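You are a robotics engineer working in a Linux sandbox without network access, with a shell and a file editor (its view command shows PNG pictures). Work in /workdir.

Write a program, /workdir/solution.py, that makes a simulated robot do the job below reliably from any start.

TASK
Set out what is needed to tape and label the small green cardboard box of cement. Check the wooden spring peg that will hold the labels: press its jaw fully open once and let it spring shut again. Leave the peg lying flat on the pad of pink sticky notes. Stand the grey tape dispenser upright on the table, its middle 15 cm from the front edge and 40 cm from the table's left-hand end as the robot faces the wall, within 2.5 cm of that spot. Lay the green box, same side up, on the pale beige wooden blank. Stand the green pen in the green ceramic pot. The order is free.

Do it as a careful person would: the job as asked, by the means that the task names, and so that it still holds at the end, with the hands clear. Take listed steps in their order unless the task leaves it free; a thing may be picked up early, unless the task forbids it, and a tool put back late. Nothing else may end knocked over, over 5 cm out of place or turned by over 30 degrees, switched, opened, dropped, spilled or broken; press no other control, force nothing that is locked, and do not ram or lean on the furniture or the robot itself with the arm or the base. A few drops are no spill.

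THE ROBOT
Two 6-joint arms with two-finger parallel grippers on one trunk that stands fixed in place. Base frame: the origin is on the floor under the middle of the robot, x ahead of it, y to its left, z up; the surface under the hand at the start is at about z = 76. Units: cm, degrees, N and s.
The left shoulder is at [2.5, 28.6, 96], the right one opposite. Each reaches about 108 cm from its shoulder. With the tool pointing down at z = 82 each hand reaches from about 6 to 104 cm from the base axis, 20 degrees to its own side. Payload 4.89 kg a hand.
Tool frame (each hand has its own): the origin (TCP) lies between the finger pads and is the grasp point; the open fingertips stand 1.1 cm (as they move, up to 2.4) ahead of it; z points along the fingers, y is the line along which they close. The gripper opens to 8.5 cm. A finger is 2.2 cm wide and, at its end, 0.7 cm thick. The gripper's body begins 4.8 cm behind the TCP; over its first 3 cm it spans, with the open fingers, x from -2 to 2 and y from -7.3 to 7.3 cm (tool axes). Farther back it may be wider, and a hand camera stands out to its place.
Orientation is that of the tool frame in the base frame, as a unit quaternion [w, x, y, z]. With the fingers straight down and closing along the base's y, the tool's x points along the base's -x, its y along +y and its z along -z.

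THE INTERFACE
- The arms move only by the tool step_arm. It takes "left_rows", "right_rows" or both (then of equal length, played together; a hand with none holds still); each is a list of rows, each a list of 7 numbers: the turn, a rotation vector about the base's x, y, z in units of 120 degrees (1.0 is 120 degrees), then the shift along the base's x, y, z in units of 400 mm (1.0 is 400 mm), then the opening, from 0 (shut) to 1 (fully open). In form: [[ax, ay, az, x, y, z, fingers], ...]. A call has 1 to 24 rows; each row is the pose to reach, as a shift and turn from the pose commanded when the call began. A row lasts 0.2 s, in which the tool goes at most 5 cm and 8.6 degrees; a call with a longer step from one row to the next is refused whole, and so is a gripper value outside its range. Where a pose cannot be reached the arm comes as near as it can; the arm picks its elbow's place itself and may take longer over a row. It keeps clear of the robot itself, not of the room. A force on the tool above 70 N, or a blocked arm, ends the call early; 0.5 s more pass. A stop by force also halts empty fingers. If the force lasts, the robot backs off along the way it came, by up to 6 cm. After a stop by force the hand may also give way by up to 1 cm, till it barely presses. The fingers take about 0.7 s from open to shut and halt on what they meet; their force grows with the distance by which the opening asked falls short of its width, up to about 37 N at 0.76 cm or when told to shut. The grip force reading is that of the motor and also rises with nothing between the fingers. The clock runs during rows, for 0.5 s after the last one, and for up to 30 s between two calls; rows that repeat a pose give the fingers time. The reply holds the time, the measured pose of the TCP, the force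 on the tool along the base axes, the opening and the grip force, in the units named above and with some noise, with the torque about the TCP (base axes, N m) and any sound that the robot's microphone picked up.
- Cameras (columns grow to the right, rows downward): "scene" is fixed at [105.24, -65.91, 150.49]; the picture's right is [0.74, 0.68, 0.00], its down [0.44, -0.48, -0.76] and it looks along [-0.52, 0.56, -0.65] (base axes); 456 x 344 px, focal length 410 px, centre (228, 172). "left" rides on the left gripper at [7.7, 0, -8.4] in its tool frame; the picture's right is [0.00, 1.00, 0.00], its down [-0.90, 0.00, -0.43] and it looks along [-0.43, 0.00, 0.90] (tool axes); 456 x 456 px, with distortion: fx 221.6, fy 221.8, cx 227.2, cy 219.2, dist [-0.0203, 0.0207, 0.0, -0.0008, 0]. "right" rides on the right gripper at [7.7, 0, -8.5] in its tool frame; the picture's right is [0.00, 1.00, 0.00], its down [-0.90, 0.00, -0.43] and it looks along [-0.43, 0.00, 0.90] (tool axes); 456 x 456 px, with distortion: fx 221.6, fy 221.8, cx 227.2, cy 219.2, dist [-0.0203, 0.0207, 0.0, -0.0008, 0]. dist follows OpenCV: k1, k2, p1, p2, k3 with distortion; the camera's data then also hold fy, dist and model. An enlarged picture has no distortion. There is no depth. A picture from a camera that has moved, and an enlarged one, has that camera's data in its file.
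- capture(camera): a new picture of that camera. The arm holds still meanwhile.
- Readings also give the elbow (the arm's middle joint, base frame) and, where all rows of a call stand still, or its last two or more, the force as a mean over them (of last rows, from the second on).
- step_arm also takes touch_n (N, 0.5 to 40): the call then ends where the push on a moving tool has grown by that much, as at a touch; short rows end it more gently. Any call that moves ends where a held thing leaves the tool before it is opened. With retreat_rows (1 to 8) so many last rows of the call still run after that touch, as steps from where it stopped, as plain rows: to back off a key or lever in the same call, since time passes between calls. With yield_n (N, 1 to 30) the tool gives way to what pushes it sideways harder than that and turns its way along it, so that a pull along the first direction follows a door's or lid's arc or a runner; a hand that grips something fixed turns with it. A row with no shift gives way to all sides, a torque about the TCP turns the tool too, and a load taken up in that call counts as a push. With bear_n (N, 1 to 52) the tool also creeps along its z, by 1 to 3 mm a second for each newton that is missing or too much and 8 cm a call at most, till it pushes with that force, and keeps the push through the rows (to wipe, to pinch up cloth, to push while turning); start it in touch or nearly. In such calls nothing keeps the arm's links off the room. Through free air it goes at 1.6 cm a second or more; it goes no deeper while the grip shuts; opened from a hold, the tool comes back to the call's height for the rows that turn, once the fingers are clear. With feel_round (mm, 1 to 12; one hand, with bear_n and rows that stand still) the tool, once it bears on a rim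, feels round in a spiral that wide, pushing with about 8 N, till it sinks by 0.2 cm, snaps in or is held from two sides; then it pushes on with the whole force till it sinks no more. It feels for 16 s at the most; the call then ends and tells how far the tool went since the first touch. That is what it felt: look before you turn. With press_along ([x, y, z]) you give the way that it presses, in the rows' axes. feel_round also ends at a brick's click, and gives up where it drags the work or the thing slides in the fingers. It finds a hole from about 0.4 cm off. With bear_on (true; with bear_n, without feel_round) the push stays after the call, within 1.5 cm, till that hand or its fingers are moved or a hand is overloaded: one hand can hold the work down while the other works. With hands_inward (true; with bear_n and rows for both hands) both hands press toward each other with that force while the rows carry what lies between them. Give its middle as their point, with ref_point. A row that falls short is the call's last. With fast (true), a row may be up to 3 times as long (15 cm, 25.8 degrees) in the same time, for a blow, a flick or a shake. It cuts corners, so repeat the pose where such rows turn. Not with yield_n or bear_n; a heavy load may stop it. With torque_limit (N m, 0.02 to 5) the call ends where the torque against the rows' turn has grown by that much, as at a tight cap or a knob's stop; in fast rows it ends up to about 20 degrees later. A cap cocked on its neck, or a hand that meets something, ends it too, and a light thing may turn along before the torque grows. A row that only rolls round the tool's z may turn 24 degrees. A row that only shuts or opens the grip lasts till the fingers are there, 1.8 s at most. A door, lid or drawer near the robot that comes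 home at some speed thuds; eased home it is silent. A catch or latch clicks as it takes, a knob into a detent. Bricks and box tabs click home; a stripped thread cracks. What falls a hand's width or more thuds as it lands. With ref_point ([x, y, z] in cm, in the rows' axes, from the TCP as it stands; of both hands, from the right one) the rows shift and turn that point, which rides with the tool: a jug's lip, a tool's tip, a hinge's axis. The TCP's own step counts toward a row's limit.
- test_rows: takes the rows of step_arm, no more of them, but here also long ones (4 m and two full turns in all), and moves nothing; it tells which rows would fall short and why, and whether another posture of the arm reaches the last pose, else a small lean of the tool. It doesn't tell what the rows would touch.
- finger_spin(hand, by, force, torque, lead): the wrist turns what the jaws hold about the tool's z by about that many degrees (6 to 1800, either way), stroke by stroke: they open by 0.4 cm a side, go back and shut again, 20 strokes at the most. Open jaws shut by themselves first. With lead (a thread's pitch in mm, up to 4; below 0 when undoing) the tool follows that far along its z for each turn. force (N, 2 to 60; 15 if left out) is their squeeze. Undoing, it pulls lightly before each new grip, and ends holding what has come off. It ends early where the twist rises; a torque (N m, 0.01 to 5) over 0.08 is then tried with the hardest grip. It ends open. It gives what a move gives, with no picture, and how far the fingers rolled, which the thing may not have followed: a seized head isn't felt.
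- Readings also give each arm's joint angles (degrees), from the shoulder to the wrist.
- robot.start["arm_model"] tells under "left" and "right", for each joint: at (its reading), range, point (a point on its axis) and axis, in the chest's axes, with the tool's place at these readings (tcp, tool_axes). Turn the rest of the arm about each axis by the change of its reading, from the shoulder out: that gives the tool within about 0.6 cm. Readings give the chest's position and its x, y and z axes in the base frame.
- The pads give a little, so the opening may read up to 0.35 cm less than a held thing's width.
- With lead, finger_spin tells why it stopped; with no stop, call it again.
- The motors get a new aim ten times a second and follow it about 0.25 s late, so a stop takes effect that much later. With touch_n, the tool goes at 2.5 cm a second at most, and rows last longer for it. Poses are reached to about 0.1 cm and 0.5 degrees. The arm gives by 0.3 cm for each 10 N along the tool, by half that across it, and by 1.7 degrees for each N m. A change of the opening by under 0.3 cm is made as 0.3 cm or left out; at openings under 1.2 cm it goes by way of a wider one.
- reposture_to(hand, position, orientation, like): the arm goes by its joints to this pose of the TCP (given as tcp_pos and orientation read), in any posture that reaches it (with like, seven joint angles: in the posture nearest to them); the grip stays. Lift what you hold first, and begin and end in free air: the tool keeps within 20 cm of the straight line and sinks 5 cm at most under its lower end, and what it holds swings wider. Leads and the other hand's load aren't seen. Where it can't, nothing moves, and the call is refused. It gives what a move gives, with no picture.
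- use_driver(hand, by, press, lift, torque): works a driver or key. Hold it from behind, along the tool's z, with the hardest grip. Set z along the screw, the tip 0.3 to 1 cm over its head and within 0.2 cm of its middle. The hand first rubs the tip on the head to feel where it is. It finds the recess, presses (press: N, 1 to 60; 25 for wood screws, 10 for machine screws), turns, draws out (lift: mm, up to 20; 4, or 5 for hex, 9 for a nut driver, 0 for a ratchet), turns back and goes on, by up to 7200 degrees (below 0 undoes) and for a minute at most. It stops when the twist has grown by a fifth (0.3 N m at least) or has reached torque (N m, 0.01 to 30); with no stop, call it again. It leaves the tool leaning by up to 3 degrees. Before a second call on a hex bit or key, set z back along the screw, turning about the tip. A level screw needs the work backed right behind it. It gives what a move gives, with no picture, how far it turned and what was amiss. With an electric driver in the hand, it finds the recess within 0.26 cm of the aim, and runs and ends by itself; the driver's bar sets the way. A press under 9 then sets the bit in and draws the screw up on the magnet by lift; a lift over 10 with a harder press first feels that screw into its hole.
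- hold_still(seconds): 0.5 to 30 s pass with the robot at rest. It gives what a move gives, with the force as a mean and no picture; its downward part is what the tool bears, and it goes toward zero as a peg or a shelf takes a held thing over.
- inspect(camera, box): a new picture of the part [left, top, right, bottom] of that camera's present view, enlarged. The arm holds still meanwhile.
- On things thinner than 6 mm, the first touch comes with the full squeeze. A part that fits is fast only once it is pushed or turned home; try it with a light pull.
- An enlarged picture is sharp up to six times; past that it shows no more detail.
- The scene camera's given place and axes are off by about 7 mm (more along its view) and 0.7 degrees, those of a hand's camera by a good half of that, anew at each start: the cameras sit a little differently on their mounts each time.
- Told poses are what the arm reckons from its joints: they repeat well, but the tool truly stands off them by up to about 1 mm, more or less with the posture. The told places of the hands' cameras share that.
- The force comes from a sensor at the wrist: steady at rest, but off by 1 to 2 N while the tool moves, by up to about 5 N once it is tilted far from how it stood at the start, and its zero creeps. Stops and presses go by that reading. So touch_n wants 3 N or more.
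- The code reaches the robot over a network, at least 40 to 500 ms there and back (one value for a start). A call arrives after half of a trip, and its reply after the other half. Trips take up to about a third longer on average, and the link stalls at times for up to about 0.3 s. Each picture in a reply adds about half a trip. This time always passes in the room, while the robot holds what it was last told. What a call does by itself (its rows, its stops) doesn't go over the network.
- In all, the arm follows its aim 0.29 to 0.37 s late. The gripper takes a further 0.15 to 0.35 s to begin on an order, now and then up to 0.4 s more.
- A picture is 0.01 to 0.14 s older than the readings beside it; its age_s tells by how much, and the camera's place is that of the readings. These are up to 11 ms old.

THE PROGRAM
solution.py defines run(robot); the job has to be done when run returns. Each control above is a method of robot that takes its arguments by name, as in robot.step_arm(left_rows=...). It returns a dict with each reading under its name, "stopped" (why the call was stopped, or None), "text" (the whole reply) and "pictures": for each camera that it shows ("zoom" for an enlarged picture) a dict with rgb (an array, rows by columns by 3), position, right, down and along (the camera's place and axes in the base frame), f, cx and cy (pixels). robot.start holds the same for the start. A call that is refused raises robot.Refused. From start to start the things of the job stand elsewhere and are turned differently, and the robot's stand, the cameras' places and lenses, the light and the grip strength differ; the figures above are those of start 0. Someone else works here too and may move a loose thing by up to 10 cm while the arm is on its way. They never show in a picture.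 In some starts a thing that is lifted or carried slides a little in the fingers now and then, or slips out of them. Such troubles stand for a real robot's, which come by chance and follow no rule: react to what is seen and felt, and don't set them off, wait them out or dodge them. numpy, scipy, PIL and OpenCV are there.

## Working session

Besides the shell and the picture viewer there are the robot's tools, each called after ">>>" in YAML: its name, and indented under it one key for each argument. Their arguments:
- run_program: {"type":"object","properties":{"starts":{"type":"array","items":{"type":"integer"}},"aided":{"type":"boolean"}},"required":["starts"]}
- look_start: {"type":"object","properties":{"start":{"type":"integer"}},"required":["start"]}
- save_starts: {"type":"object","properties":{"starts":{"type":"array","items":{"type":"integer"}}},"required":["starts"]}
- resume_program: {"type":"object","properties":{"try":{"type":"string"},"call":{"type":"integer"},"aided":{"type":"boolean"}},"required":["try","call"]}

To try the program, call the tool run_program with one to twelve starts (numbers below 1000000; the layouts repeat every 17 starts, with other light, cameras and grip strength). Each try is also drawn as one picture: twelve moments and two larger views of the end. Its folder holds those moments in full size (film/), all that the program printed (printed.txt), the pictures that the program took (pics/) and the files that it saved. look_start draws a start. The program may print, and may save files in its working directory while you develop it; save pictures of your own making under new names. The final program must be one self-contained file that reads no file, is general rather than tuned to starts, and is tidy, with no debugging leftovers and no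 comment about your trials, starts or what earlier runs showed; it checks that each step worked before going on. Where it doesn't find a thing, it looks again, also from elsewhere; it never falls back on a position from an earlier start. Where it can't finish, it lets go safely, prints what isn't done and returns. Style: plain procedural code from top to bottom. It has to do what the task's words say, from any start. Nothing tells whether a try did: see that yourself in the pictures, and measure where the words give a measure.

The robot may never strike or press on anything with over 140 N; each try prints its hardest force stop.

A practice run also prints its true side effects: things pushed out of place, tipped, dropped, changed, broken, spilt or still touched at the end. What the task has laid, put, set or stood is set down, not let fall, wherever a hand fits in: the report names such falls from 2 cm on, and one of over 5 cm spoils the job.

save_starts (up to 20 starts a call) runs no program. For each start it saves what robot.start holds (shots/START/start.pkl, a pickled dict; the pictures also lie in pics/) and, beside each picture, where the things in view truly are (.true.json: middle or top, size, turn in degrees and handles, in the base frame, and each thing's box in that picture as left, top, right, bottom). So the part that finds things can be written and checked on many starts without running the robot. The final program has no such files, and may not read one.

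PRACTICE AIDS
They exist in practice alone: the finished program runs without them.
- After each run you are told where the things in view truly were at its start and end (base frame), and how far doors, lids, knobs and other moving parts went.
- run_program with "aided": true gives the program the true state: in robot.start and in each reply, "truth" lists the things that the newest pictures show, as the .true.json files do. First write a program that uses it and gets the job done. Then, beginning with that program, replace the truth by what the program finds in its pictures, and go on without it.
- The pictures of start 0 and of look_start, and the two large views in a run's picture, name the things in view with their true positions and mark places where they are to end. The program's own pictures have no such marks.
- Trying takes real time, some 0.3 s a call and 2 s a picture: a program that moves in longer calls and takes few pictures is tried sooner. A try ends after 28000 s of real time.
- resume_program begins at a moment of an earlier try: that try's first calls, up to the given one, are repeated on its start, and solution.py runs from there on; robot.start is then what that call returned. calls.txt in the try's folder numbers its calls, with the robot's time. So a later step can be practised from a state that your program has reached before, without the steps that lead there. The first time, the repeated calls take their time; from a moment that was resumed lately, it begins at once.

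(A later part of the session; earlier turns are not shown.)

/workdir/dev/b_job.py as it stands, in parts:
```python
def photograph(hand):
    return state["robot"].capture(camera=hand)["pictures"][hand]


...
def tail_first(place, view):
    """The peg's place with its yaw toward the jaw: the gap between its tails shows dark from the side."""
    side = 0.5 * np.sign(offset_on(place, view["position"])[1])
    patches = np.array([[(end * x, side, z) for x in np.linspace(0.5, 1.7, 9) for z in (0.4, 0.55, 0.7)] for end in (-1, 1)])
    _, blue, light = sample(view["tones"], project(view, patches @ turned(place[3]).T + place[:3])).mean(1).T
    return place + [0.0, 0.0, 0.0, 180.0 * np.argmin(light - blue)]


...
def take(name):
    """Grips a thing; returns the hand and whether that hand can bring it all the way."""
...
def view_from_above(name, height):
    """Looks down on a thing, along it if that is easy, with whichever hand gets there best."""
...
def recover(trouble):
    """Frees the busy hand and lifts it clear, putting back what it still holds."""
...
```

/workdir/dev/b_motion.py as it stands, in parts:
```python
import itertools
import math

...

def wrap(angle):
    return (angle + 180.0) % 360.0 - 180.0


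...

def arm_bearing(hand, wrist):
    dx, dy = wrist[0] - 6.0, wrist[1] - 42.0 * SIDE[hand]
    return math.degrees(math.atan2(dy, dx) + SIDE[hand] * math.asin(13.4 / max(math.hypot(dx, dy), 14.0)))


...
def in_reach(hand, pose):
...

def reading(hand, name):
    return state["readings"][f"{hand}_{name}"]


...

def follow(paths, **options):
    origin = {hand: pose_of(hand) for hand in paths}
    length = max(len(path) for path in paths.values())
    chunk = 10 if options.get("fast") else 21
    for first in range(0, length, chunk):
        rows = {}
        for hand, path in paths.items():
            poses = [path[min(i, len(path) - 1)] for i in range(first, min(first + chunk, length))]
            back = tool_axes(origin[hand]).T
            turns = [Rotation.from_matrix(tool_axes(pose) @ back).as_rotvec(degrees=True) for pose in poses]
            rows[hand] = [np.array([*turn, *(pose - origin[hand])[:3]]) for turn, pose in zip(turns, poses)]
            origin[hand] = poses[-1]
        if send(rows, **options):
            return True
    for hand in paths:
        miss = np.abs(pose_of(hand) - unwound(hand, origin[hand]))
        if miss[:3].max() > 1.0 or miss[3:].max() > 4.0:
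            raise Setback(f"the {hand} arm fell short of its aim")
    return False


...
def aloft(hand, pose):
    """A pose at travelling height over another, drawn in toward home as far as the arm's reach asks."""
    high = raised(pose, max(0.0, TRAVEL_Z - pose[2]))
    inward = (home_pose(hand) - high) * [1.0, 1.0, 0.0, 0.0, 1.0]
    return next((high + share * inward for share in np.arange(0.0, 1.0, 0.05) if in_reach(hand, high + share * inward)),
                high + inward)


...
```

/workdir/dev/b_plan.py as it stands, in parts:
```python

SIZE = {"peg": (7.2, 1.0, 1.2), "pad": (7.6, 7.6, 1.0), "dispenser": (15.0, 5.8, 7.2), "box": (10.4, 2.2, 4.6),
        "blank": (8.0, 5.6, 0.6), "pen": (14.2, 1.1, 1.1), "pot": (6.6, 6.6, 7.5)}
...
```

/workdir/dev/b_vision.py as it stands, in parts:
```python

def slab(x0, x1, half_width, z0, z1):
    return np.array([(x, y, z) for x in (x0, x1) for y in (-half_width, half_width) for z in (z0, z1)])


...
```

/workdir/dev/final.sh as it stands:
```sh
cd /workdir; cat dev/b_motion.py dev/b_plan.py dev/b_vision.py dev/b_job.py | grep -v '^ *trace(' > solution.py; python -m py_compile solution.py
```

```bash
cd /workdir && cat dev/b_job.py
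```

```text
def photograph(hand):
    return state["robot"].capture(camera=hand)["pictures"][hand]


def glance(hand):
    load = load_spheres(state["held"])[:, :3] if state["held"] else None
    return make_view(hand, photograph(hand), pose_of(hand), reading(hand, "grip_width"), load)


def rate(name, guess, views):
    """The best place for a thing near a guess, and how much what is there looks like it."""
    base = lies_on(name, guess)
    place, score = fit(LOOKS[name], [*guess[:2], TABLE_Z + (SIZE[base][2] if base else 0.0), guess[3]], views)
    if name == "peg" and base != "pad":
        beyond = np.outer([-1.0, 1.0], np.linspace(4.3, 6.0, 6))[..., None] * heading(place[3])
        score -= from_above(views, "pale", place[:3] + beyond + [0.0, 0.0, 1.0]).mean(1).max() / 2
    return place, score * (not any(covers(other, place[:3], 0.5) for other in LOOKALIKES.get(name, ())))


def locate(name, views, low, high, guesses=()):
    """Finds a thing within a rectangle of the table and notes its place; False if it isn't seen there."""
    guesses = [*guesses, *candidates(name, views, low, high, 4)]
    place, score = max((rate(name, guess, views) for guess in guesses), key=lambda option: option[1])
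    found = score > LIKENESS[name] * (1.0 if len(views) == 1 else 0.65)
    trace("  locate", name, len(views), round(score, 2), place.round(1))
    if found:
        state["places"][name] = place
    return found


def locate_near(name, view):
    place = state["places"][name]
    return locate(name, [view], place[:2] - 12.0, place[:2] + 12.0, [place])


def is_at(name, place, view):
    """Whether a view shows the thing at a place; None if that place is mostly hidden."""
    contrast, seen, whole = outline_match(LOOKS[name], place, view, 0.45)
    if seen < 0.6 * whole:
        return None
    found, score = fit(LOOKS[name], place, [view])
    return score > 0.3 and not has_moved(place, found)


def has_moved(before, after):
    return np.linalg.norm(after[:2] - before[:2]) > 1.5 or abs(wrap(2 * (after[3] - before[3]))) > 24.0


def look(hand, name):
    """Looks for a thing near its last place, and notes any other of the job's things that is seen to have moved."""
    view = glance(hand)
    for other, place in list(state["places"].items()):
        in_use = other in state["done"] or other in [BASE[thing] for thing in state["done"]]
        if other != name and not in_use and not state["held"] and is_at(other, place, view) is False:
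            locate_near(other, view)
    if not locate_near(name, view):
        state["misses"][hand] += 1
        del state["places"][name]
        raise Setback(f"the {name} is not where it was")
    return view


def survey():
    """Looks the table over from many places with both hands, and from others each time."""
    shift = 5.0 * heading(120.0 * state["surveys"]) * (state["surveys"] > 0) - [3.0 * (state["surveys"] > 0), 0.0, 0.0]
    state["surveys"] += 1
    shots = {hand: [] for hand in HANDS}
    for hand in HANDS:
        rise(hand)
        state["opening"][hand] = FULL_OPENING
    for x, y, yaw, pitch in STATIONS:
        sweep({hand: [x + shift[0], y + shift[1] + 28.0 * SIDE[hand], TABLE_Z + 32.0, yaw * SIDE[hand], pitch] for hand in HANDS})
        for hand in HANDS:
            shots[hand].append((photograph(hand), pose_of(hand), reading(hand, "grip_width")))
    views = []
    for hand in HANDS:
        if hand not in state["camera shift"]:
            state["camera shift"][hand] = camera_shift(hand, [shot[0] for shot in shots[hand]], *shots[hand][-1][1:])
        views += [make_view(hand, *shot) for shot in shots[hand]]
    state["corner"] = table_corner(views)
    low, high = np.array([state["corner"][0] + 1.0, -70.0]), state["corner"][:2] + [66.0, -1.0]
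    for name in ("pad", "blank", "pot", "dispenser", "box", "peg", "pen"):
        if name not in state["done"] and name not in [BASE[thing] for thing in state["done"]]:
            state["places"].pop(name, None)
            locate(name, views, low, high)
    state["clutter"] = clutter_points(views, low, high + [8.0, 0.0])


def need(*names):
    """Makes sure that the places of these things are known."""
    for attempt in range(3):
        missing = [name for name in names if name and name not in state["places"]]
        if state["corner"] is not None and not missing:
            return
        if attempt < 2:
            survey()
    raise Setback(f"the {' and the '.join(missing)} could not be found")


def hover_over(name, pose):
    """The pose straight above a grasp from which the thing is looked at."""
    return raised(pose, state["places"][name][2] + SIZE[name][2] + 7.0 - pose[2])


def tail_first(place, view):
    """The peg's place with its yaw toward the jaw: the gap between its tails shows dark from the side."""
    side = 0.5 * np.sign(offset_on(place, view["position"])[1])
    patches = np.array([[(end * x, side, z) for x in np.linspace(0.5, 1.7, 9) for z in (0.4, 0.55, 0.7)] for end in (-1, 1)])
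    _, blue, light = sample(view["tones"], project(view, patches @ turned(place[3]).T + place[:3])).mean(1).T
    return place + [0.0, 0.0, 0.0, 180.0 * np.argmin(light - blue)]


def press(hand, place, yaw):
    """Presses the peg's upper tail down to its stop and lets it up; tells what the fingers felt."""
    tail = place[:3] - 3.4 * heading(place[3]) + [0.0, 0.0, SIZE["peg"][2]]
    touch = tool_pose([0.0, 0.0, tip_reach(0.0)], tail, yaw, 0.0)
    set_opening(hand, 0.0)
    move(hand, raised(touch, 5.0), raised(touch, 2.0), stride=2.0)
    move(hand, raised(touch, 0.8), stride=0.5, touch_n=5.0)
    rest, sunk, felt = reading(hand, "contact_force")[2], -0.8, "no stop"
    for count, depth in enumerate((1.3, 0.7, 0.35, 0.3, 0.3)):
        send({hand: [np.array([0.0, 0.0, 0.0, 0.0, 0.0, -depth * share]) for share in (0.33, 0.67, 1.0, 1.0, 1.0)]})
        force, before, sunk = reading(hand, "contact_force")[2] - rest, sunk, touch[2] - pose_of(hand)[2]
        trace("press", round(sunk, 2), round(force, 1))
        if force < 2.0:
            felt = "nothing"
            break
        if force > 13.0 and (sunk - before < 0.15 or count == 0):
            felt = "open" if sunk > 0.6 else "rigid"
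            break
    move(hand, raised(touch, 0.8), stride=0.4)
    move(hand, raised(touch, 5.0))
    return felt


def test_peg():
    rigid_end = None
    for _ in range(6):
        place = state["places"]["peg"]
        tree = obstacles("peg", lies_on("peg", place))
        poses = [tool_pose([0.0, 0.0, tip_reach(0.0)], place[:3] + [0.0, 0.0, 0.4], place[3] + turn, 0.0) for turn in (90.0, -90.0)]
        cost, hand, pose = min(((stance_cost(hand, tree, hand_spheres(0.0), pose, 10.0) + hand_cost(hand), hand, pose)
                                for hand in HANDS for pose in poses), key=lambda option: option[0])
        if cost == math.inf:
            raise Setback("the peg is out of reach")
        travel(hand, hover_over("peg", pose) - [*(4.0 * heading(pose[3])), 0.0, 0.0])
        view = look(hand, "peg")
        if has_moved(place, state["places"]["peg"]):
            rigid_end = None
            continue
        place = tail_first(state["places"]["peg"], view)
        if rigid_end is not None and abs(wrap(place[3] - rigid_end)) < 90.0:
            place[3] += 180.0
        felt = press(hand, place, pose[3] + wrap(2 * (place[3] + 90.0 - pose[3])) / 2)
        if felt == "open":
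            state["peg tested"] = True
            return
        rigid_end = place[3] if felt == "rigid" else None
    raise Setback("its jaw did not open")


def take(name):
    """Grips a thing; returns the hand and whether that hand can bring it all the way."""
    doubted = None
    for _ in range(6):
        before = state["places"][name]
        _, hand, pose = plan_transfer(name, goal_of(name))
        direct = hand is not None
        if not direct:
            _, hand, pose = plan_transfer(name, halfway_goal(name))
        if hand is None:
            raise Setback("it is out of reach")
        trace("plan", name, hand, round(_, 1), pose.round(1))
        travel(hand, hover_over(name, pose))
        look(hand, name)
        place = state["places"][name]
        if has_moved(before, place):
            continue
        _, pose, hold = nearest(grips(name), pose)
        state["opening"][hand] = GRIP[name][0]
        move(hand, hover_over(name, pose), hover_over(name, pose), raised(pose, min(SIZE[name][2], 5.0) + 0.5), stride=2.5)
        if (doubted is not None and not has_moved(doubted, place)) or is_at(name, place, glance(hand)) is not False:
            break
        doubted = place
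        move(hand, hover_over(name, pose))
    else:
        raise Setback("it does not stay in one place")
    if move(hand, pose, stride=0.5, touch_n=5.0) and pose_of(hand)[2] > pose[2] + 0.4:
        raise Setback("the fingers met something on the way down")
    width = set_opening(hand, GRIP[name][2])
    trace("grip", width, reading(hand, "gripper_force"))
    if abs(width - SIZE[name][1] + 0.1) > 0.5:
        raise Setback(f"the fingers closed to {width:.1f} cm")
    state["held"] = hold
    return hand, direct


def way_in(goal, end):
    """The shift from where a thing is let go back to where its last, straight approach begins."""
    if goal["on"] == "pot":
        return 8.5 * np.array([*(-math.tan(math.radians(PEN_LEAN)) * heading(end[3])[:2]), 1.0, 0.0, 0.0])
    return np.array([0.0, 0.0, 2.0, 0.0, 0.0])


def carry(hand, end, lift=0.0):
    chain = plan_carry(hand, state["held"], raised(pose_of(hand), lift), end)
    trace("carry", [c.round().astype(int).tolist() for c in chain])
    move(hand, *chain, stride=3.0)


def choose_drop(hand, goal):
    cost, end = best_drop(hand, state["held"], goal, pose_of(hand), obstacles(state["held"]["name"], goal["on"]))
    if end is None:
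        raise Setback("its goal is out of reach")
    return end


def bring_to_base(hand, name):
    """Carries the held thing to where its base can be seen, till that is seen to stay put; returns the pose to let go at."""
    base, lift = BASE[name], 2.0
    for _ in range(4):
        before, goal = state["places"][base], goal_of(name)
        end = choose_drop(hand, goal)
        lookout = end + way_in(goal, end)
        if base == "blank":
            spheres = np.vstack([hand_spheres(SIZE[name][1]), load_spheres(state["held"])])
            sides = [lookout + [*(6.0 * heading(end[3] + turn)), 0.0, 0.0] for turn in (90.0, -90.0)]
            lookout = min((raised(pose, dz) for pose in sides for dz in (0.0, 2.0)), key=lambda pose: pose[2] / 2
                          + stance_cost(hand, obstacles(name), spheres, pose, 2.0) + np.linalg.norm(pose[:2] - pose_of(hand)[:2]) / 10.0)
        carry(hand, lookout, lift)
        look(hand, base)
        lift = 0.0
        if not has_moved(before * [1, 1, 1, base == "blank"], state["places"][base] * [1, 1, 1, base == "blank"]):
            return nearest(drops(state["held"], goal_of(name)), end)[1]
    raise Setback(f"the {base} does not stay in one place")


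def set_down(hand, goal, end, lift):
    """Lowers the held thing till it is felt to bear, lets go and draws the hand clear."""
    name, lead = state["held"]["name"], way_in(goal, end)
    carry(hand, end + lead, lift)
    move(hand, end - 1.3 * lead / lead[2], stride=0.35, touch_n=4.0)
    early = pose_of(hand)[2] - end[2]
    trace("set down", round(early, 2))
    if goal["on"] == "pot" and early > 2.5:
        move(hand, end + 1.1 * lead, stride=2.5)
        raise Setback("it met something on the way into the pot")
    if goal["on"] != "pot" and early > 1.0:
        # a load that hangs askew rights itself in the fingers under a firmer push
        move(hand, raised(end, -1.3), stride=0.35, touch_n=6.5)
        trace("set down again", round(pose_of(hand)[2] - end[2], 2))
    state["places"][name] = held_place(hand)
    state["held"] = None
    set_opening(hand, GRIP[name][0])
    pose = pose_of(hand)
    if goal["on"] == "pot":
        back = pose + [*(-5.0 * tool_axes(pose)[:, 2]), 0.0, 0.0]
        move(hand, back, raised(back, 6.0), stride=2.5)
    else:
        move(hand, raised(pose, SIZE[name][2] + 5.0), stride=2.5)


def held_place(hand):
    """The place on the table under the held thing."""
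    pose = pose_of(hand)
    x, y, _ = pose[:3] + tool_axes(pose) @ state["held"]["foot"]
    return np.array([x, y, TABLE_Z, pose[3]])


def transfer(name):
    hand, direct = take(name)
    if direct and BASE[name]:
        end = bring_to_base(hand, name)
        set_down(hand, goal_of(name), end, 0.0)
    else:
        goal = goal_of(name) if direct else halfway_goal(name)
        set_down(hand, goal, choose_drop(hand, goal), 2.0)


def view_from_above(name, height):
    """Looks down on a thing, along it if that is easy, with whichever hand gets there best."""
    place, tree, options = state["places"][name], obstacles(), []
    for hand, turn, pitch in itertools.product(HANDS, range(0, 360, 45), (0.0, -20.0, 20.0)):
        pose = tool_pose([0.0, 0.0, 9.0], place[:3] + [0.0, 0.0, height], place[3] + turn, pitch)
        cost = stance_cost(hand, tree, hand_spheres(FULL_OPENING), pose, 1.0) + 3.0 * hand_cost(hand)
        cost += np.abs(unwound(hand, pose) - pose_of(hand)).sum() / 40.0 + 2.0 * (pitch < 0.0) + 3.0 * (name == "box" and turn % 180 > 0)
        options.append((cost, hand, pose))
    cost, hand, pose = min(options, key=lambda option: option[0])
    if cost == math.inf:
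        raise Setback(f"the {name} is out of reach")
    travel(hand, pose)
    return look(hand, name)


def pen_in_pot(view):
    """Whether a thin green or black rod is seen leaning out of the pot."""
    middle, best = state["places"]["pot"][:3] + [0.0, 0.0, 6.9], 0.0
    colours = view["tones"] * np.float32([1.5, 1.5, 1.0])
    ink = np.maximum(view["maps"]["green"], view["maps"]["black"])
    for yaw, lean, aside in itertools.product(range(0, 360, 4), (30.0, 36.0), (-0.5, 0.0, 0.5)):
        along, side, _ = turned(yaw, lean - 90.0).T
        line = middle + 1.4 * heading(yaw) + aside * side + np.outer(np.linspace(-1.5, 5.5, 16), along)
        across = np.cross(along, line - view["position"])
        across *= 1.1 / np.linalg.norm(across, axis=1, keepdims=True)
        pixels = project(view, np.array([line, line + across, line - across]))
        rod, *beside = sample(colours, pixels)
        contrast = np.linalg.norm(beside - rod, axis=-1).min(0) * sample(ink, pixels)[0] * sample(view["clear"], pixels).min(0)
        best = max(best, np.percentile(contrast, 25))
    trace("pen in pot", round(best, 2))
    return best > 0.5


def lies_right(name):
    """Whether the noted place of a thing that is to lie or stand is the one that the task asks for."""
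    place, base, slack = state["places"][name], BASE[name], 1.9 if name in state["done"] else 1.2
    if base is None:
        return np.linalg.norm(place[:2] - dispenser_spot()[:2]) < slack
    return (np.abs(offset_on(state["places"][base], place[:3])[:2]) < slack + 0.3).all()


def is_in_place(name):
    """Looks whether a thing is where the task wants it."""
    base = BASE[name]
    if base == "pot":
        state["places"].pop(name, None)
        return pen_in_pot(view_from_above(base, 12.0))
    view = view_from_above(name, SIZE[name][2])
    if base and is_at(base, state["places"][base], view) is False and not locate_near(base, view):
        del state["places"][base]
        return False
    return lies_right(name)


def recover(trouble):
    """Frees the busy hand and lifts it clear, putting back what it still holds."""
    hand, hold = state["busy hand"], state["held"]
    if hold and not isinstance(trouble, Slip):
        place = state["places"][hold["name"]]
        goal = {"on": lies_on(hold["name"], place), "spots": [(0.0, place[:3], place[3])]}
        try:
            set_down(hand, goal, choose_drop(hand, goal), 1.0)
        except Slip:
            pass
        except Setback:
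            move(hand, raised(pose_of(hand), TABLE_Z + 1.0 - pose_of(hand)[2]), stride=0.5, touch_n=4.0)
    if state["held"]:
        state["places"][hold["name"]] = held_place(hand)
        state["held"] = None
    set_opening(hand, max(reading(hand, "grip_width") + 1.0, GRIP[hold["name"]][0] if hold else 0.0))
    rise(hand)


def next_job(pending):
    """The first job that no other thing still to be moved stands in the way of."""
    for name in pending:
        if len(pending) == 1 or any(thing and thing not in state["places"] for thing in (name, BASE[name])):
            return name
        if plan_transfer(name, goal_of(name))[0] <= plan_transfer(name, goal_of(name), pending)[0] + 4.0:
            return name
    return pending[0]


def do_job(name):
    """Brings a thing to its place and tells whether it is then seen there."""
    if name == "pen" and "pen" not in state["places"] and "pot" in state["places"] and is_in_place(name):
        return True
    need(name, BASE[name])
    if name == "peg" and not state["peg tested"]:
        test_peg()
    if name == "pen" or not lies_right(name):
        transfer(name)
    return is_in_place(name)


def attempt(step, name):
    """Runs a step and gives its result; after a setback it frees the hand and gives False."""
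    try:
        return step(name)
    except Setback as trouble:
        print(f"{name}: {trouble}")
        try:
            recover(trouble)
        except Setback as further:
            print(f"{name}: {further}")
    return False


def run(robot):
    state.update({"robot": robot, "readings": robot.start, "opening": dict.fromkeys(HANDS, FULL_OPENING),
                  "camera shift": {}, "surveys": 0, "corner": None, "places": {}, "clutter": np.zeros((1, 3)),
                  "misses": dict.fromkeys(HANDS, 0), "busy hand": "right", "held": None, "peg tested": False, "done": []})
    rest = {hand: pose_of(hand) for hand in HANDS}
    tries = dict.fromkeys(BASE, 0)
    attempt(need, "peg")
    for _ in range(3):
        while pending := [name for name in BASE if name not in state["done"] and tries[name] < 6]:
            name = next_job(pending)
            tries[name] += 1
            if attempt(do_job, name):
                state["done"].append(name)
        disturbed = [name for name in state["done"][-2::-1] if not attempt(is_in_place, name)]
        state["done"] = [name for name in state["done"] if name not in disturbed]
        if not disturbed:
            break
    try:
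        for hand in HANDS:
            park(hand)
        sweep(rest)
    except Setback as trouble:
        print(f"Drawing the hands back: {trouble}")
    for name in BASE:
        if name not in state["done"]:
            print(f"Not done: the {name} is not in its place.")
    if not state["peg tested"]:
        print("Not done: the peg's jaw has not been pressed open.")
```

```bash
cd /workdir && cp -r dev dev_backup_1850 2>/dev/null; python - <<'EOF'
import re
def sub(path, old, new, count=1):
    s = open(path).read()
    assert s.count(old) >= 1, (path, old)
    open(path, 'w').write(s.replace(old, new, count))

sub('dev/b_motion.py', 'import itertools\n', '''"""Sets out the peg, the tape dispenser, the box and the pen.

Both hand cameras survey the table. Each thing is then looked at from close by, moved, set down by touch and looked at
again; a step that fails is tried anew. Lengths are in cm and angles in degrees, in the base frame. A pose of the tool
is [x, y, z, yaw, pitch], with the fingers straight down at pitch 0; a place of a thing is [x, y, z of its foot, yaw].
"""
import itertools
''')
sub('dev/b_motion.py', 'def wrap(angle):', '# ---- Geometry of the arms ----\n\ndef wrap(angle):')
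sub('dev/b_motion.py', 'def reading(hand, name):', '# ---- Moving the arms ----\n\ndef reading(hand, name):')
sub('dev/b_motion.py', 'def arm_bearing(hand, wrist):\n', 'def arm_bearing(hand, wrist):\n    """The yaw of the upright plane in which the arm lies with its wrist at a point."""\n')
sub('dev/b_motion.py', 'def follow(paths, **options):\n', 'def follow(paths, **options):\n    """Plays a list of poses for each given hand; True if a touch ended them."""\n')
sub('dev/b_motion.py', '''    return next((high + share * inward for share in np.arange(0.0, 1.0, 0.05) if in_reach(hand, high + share * inward)),
                high + inward)''', '''    poses = [high + share * inward for share in np.arange(0.0, 1.0, 0.05)]
    return next((pose for pose in poses if in_reach(hand, pose)), high + inward)''')

sub('dev/b_plan.py', 'SIZE = {', '# ---- The things, and planning how to move them ----\n\nSIZE = {')
sub('dev/b_vision.py', 'def slab(', '# ---- Finding things in pictures ----\n\ndef slab(')
sub('dev/b_job.py', 'def photograph(hand):', '# ---- Looking ----\n\ndef photograph(hand):')
sub('dev/b_job.py', 'def tail_first(', '# ---- Testing the peg ----\n\ndef tail_first(')
sub('dev/b_job.py', 'def take(name):', '# ---- Taking, carrying and setting down ----\n\ndef take(name):')
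sub('dev/b_job.py', 'def view_from_above(', '# ---- Checking the work ----\n\ndef view_from_above(')
sub('dev/b_job.py', 'def recover(', '# ---- The job ----\n\ndef recover(')
EOF
sh dev/final.sh; awk 'length > 120 {print FILENAME":"FNR": "length}' dev/b_motion.py dev/b_plan.py dev/b_vision.py dev/b_job.py | wc -l; awk 'length > 120 {print FILENAME":"FNR": "$0}' dev/b_motion.py dev/b_plan.py dev/b_vision.py dev/b_job.py
```

```text
31
dev/b_plan.py:99:         choices = [(flip, pitch, 2.6, flip / 60.0 + abs(pitch - 25.0) / 20.0) for flip in (0.0, 180.0) for pitch in (25.0, 15.0)]
dev/b_plan.py:103:                    for flip in (0.0, 180.0) for pitch in pitches for along in ((0.0, -1.5, 1.5) if name == "box" else (0.0,))]
dev/b_plan.py:142:         return {"on": None, "spots": [(abs(turn) / 15.0, dispenser_spot(), state["places"][name][3] + turn) for turn in turns]}
dev/b_plan.py:145:     return {"on": base, "spots": [(abs(turn) / 10.0 if base == "blank" else 0.0, top, place[3] + turn) for turn in turns]}
dev/b_plan.py:151:     return {"on": None, "spots": [(abs(spot[1]) / 6.0, spot, state["places"][name][3]) for spot in spots[on_table(spots, 10.0)]]}
dev/b_plan.py:174:             best = min(best, (cost + best_drop(hand, hold, goal, pose, at_goal)[0], hand, pose), key=lambda option: option[0])
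dev/b_plan.py:186:               for lift in (0.0, 1.0, 2.0, 3.0, 4.5, 6.0, 8.0, 11.0, 14.0) for detour in (0.0, 5.0, -5.0, 10.0, -10.0, 16.0, -16.0)
dev/b_plan.py:202:             wanted = np.minimum(1.5, np.minimum(max(gaps[0], 0.3) + 0.4 * steps, max(gaps[-1], 0.3) + 0.4 * steps[::-1]))
dev/b_vision.py:64:         "pale": ramp(1.5 * red + blue + 0.12 * shine, 0.06, 0.18) * band(red, 0.0, 0.08, 0.13) * ramp(blue, 0.4, 0.3) * ramp(shine, -0.4, -0.1),
dev/b_vision.py:91:     outlines = [(1.25, [(half - 0.1, tip + 0.15), (half + 0.8, tip + 0.15), (half - 0.1, tip - 3.9), (half + 1.5, tip - 1.6)]),
dev/b_vision.py:116:     corners = np.array([(x, side * (opening / 2 + 0.06), tip_reach(opening)) for side in (-1, 1) for x in (0.95, -0.95)])
dev/b_vision.py:136:     """Contrast across a thing's outline as it would show at a place: its sum, the length in sight and the whole length."""
dev/b_vision.py:147:         values, weights = sample(view["maps"][material], pixels), sample(view["clear"], pixels).min(0) * np.tile(lengths, 12) / 12
dev/b_vision.py:163:                         options={"initial_simplex": np.vstack([np.zeros(3), reach * np.eye(3)]), "xatol": 0.02, "fatol": 0.3})
dev/b_vision.py:170:     return np.stack(np.meshgrid(np.arange(low[0], high[0], cell), np.arange(low[1], high[1], cell), [0.0], indexing="ij"), -1)[:, :, 0]
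dev/b_vision.py:188:     layers = [from_above(views, material, grid + [0.0, 0.0, TABLE_Z + corners[:, 2].mean()]) for material, corners in LOOKS[name]]
dev/b_vision.py:202:     return [np.array([*grid[i, j, :2], TABLE_Z, yaws[scores[:, i, j].argmax()]]) for i, j in zip(rows[order], columns[order])]
dev/b_vision.py:225:     """A grid on the table and the height of what stands on it: no view shows bare table through it, yet it hides some."""
dev/b_vision.py:228:     layers = [view["clear"][..., None] * np.dstack([view["clear"], view["maps"]["wood"], view["maps"]["paper"]]) for view in views]
dev/b_vision.py:231:         votes = np.array([sample(layer, project(view, grid + [0.0, 0.0, height])) for view, layer in zip(views, layers)])
dev/b_vision.py:237:         hiding = sum(vote[..., 0] * sample(bare, np.float32(spot[..., 1::-1] - low[::-1]) / 0.5) for vote, spot in zip(votes, behind))
dev/b_vision.py:248:     columns = [grid[heights > depth] + np.outer(heights[heights > depth] - depth, [0.0, 0.0, 1.0]) for depth in range(21)]
dev/b_job.py:76:         sweep({hand: [x + shift[0], y + shift[1] + 28.0 * SIDE[hand], TABLE_Z + 32.0, yaw * SIDE[hand], pitch] for hand in HANDS})
dev/b_job.py:114:     patches = np.array([[(end * x, side, z) for x in np.linspace(0.5, 1.7, 9) for z in (0.4, 0.55, 0.7)] for end in (-1, 1)])
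dev/b_job.py:147:         poses = [tool_pose([0.0, 0.0, tip_reach(0.0)], place[:3] + [0.0, 0.0, 0.4], place[3] + turn, 0.0) for turn in (90.0, -90.0)]
dev/b_job.py:189:         move(hand, hover_over(name, pose), hover_over(name, pose), raised(pose, min(SIZE[name][2], 5.0) + 0.5), stride=2.5)
dev/b_job.py:227:     """Carries the held thing to where its base can be seen, till that is seen to stay put; returns the pose to let go at."""
dev/b_job.py:237:                           + stance_cost(hand, obstacles(name), spheres, pose, 2.0) + np.linalg.norm(pose[:2] - pose_of(hand)[:2]) / 10.0)
dev/b_job.py:296:         cost += np.abs(unwound(hand, pose) - pose_of(hand)).sum() / 40.0 + 2.0 * (pitch < 0.0) + 3.0 * (name == "box" and turn % 180 > 0)
dev/b_job.py:317:         contrast = np.linalg.norm(beside - rod, axis=-1).min(0) * sample(ink, pixels)[0] * sample(view["clear"], pixels).min(0)
dev/b_job.py:403:                   "misses": dict.fromkeys(HANDS, 0), "busy hand": "right", "held": None, "peg tested": False, "done": []})
```

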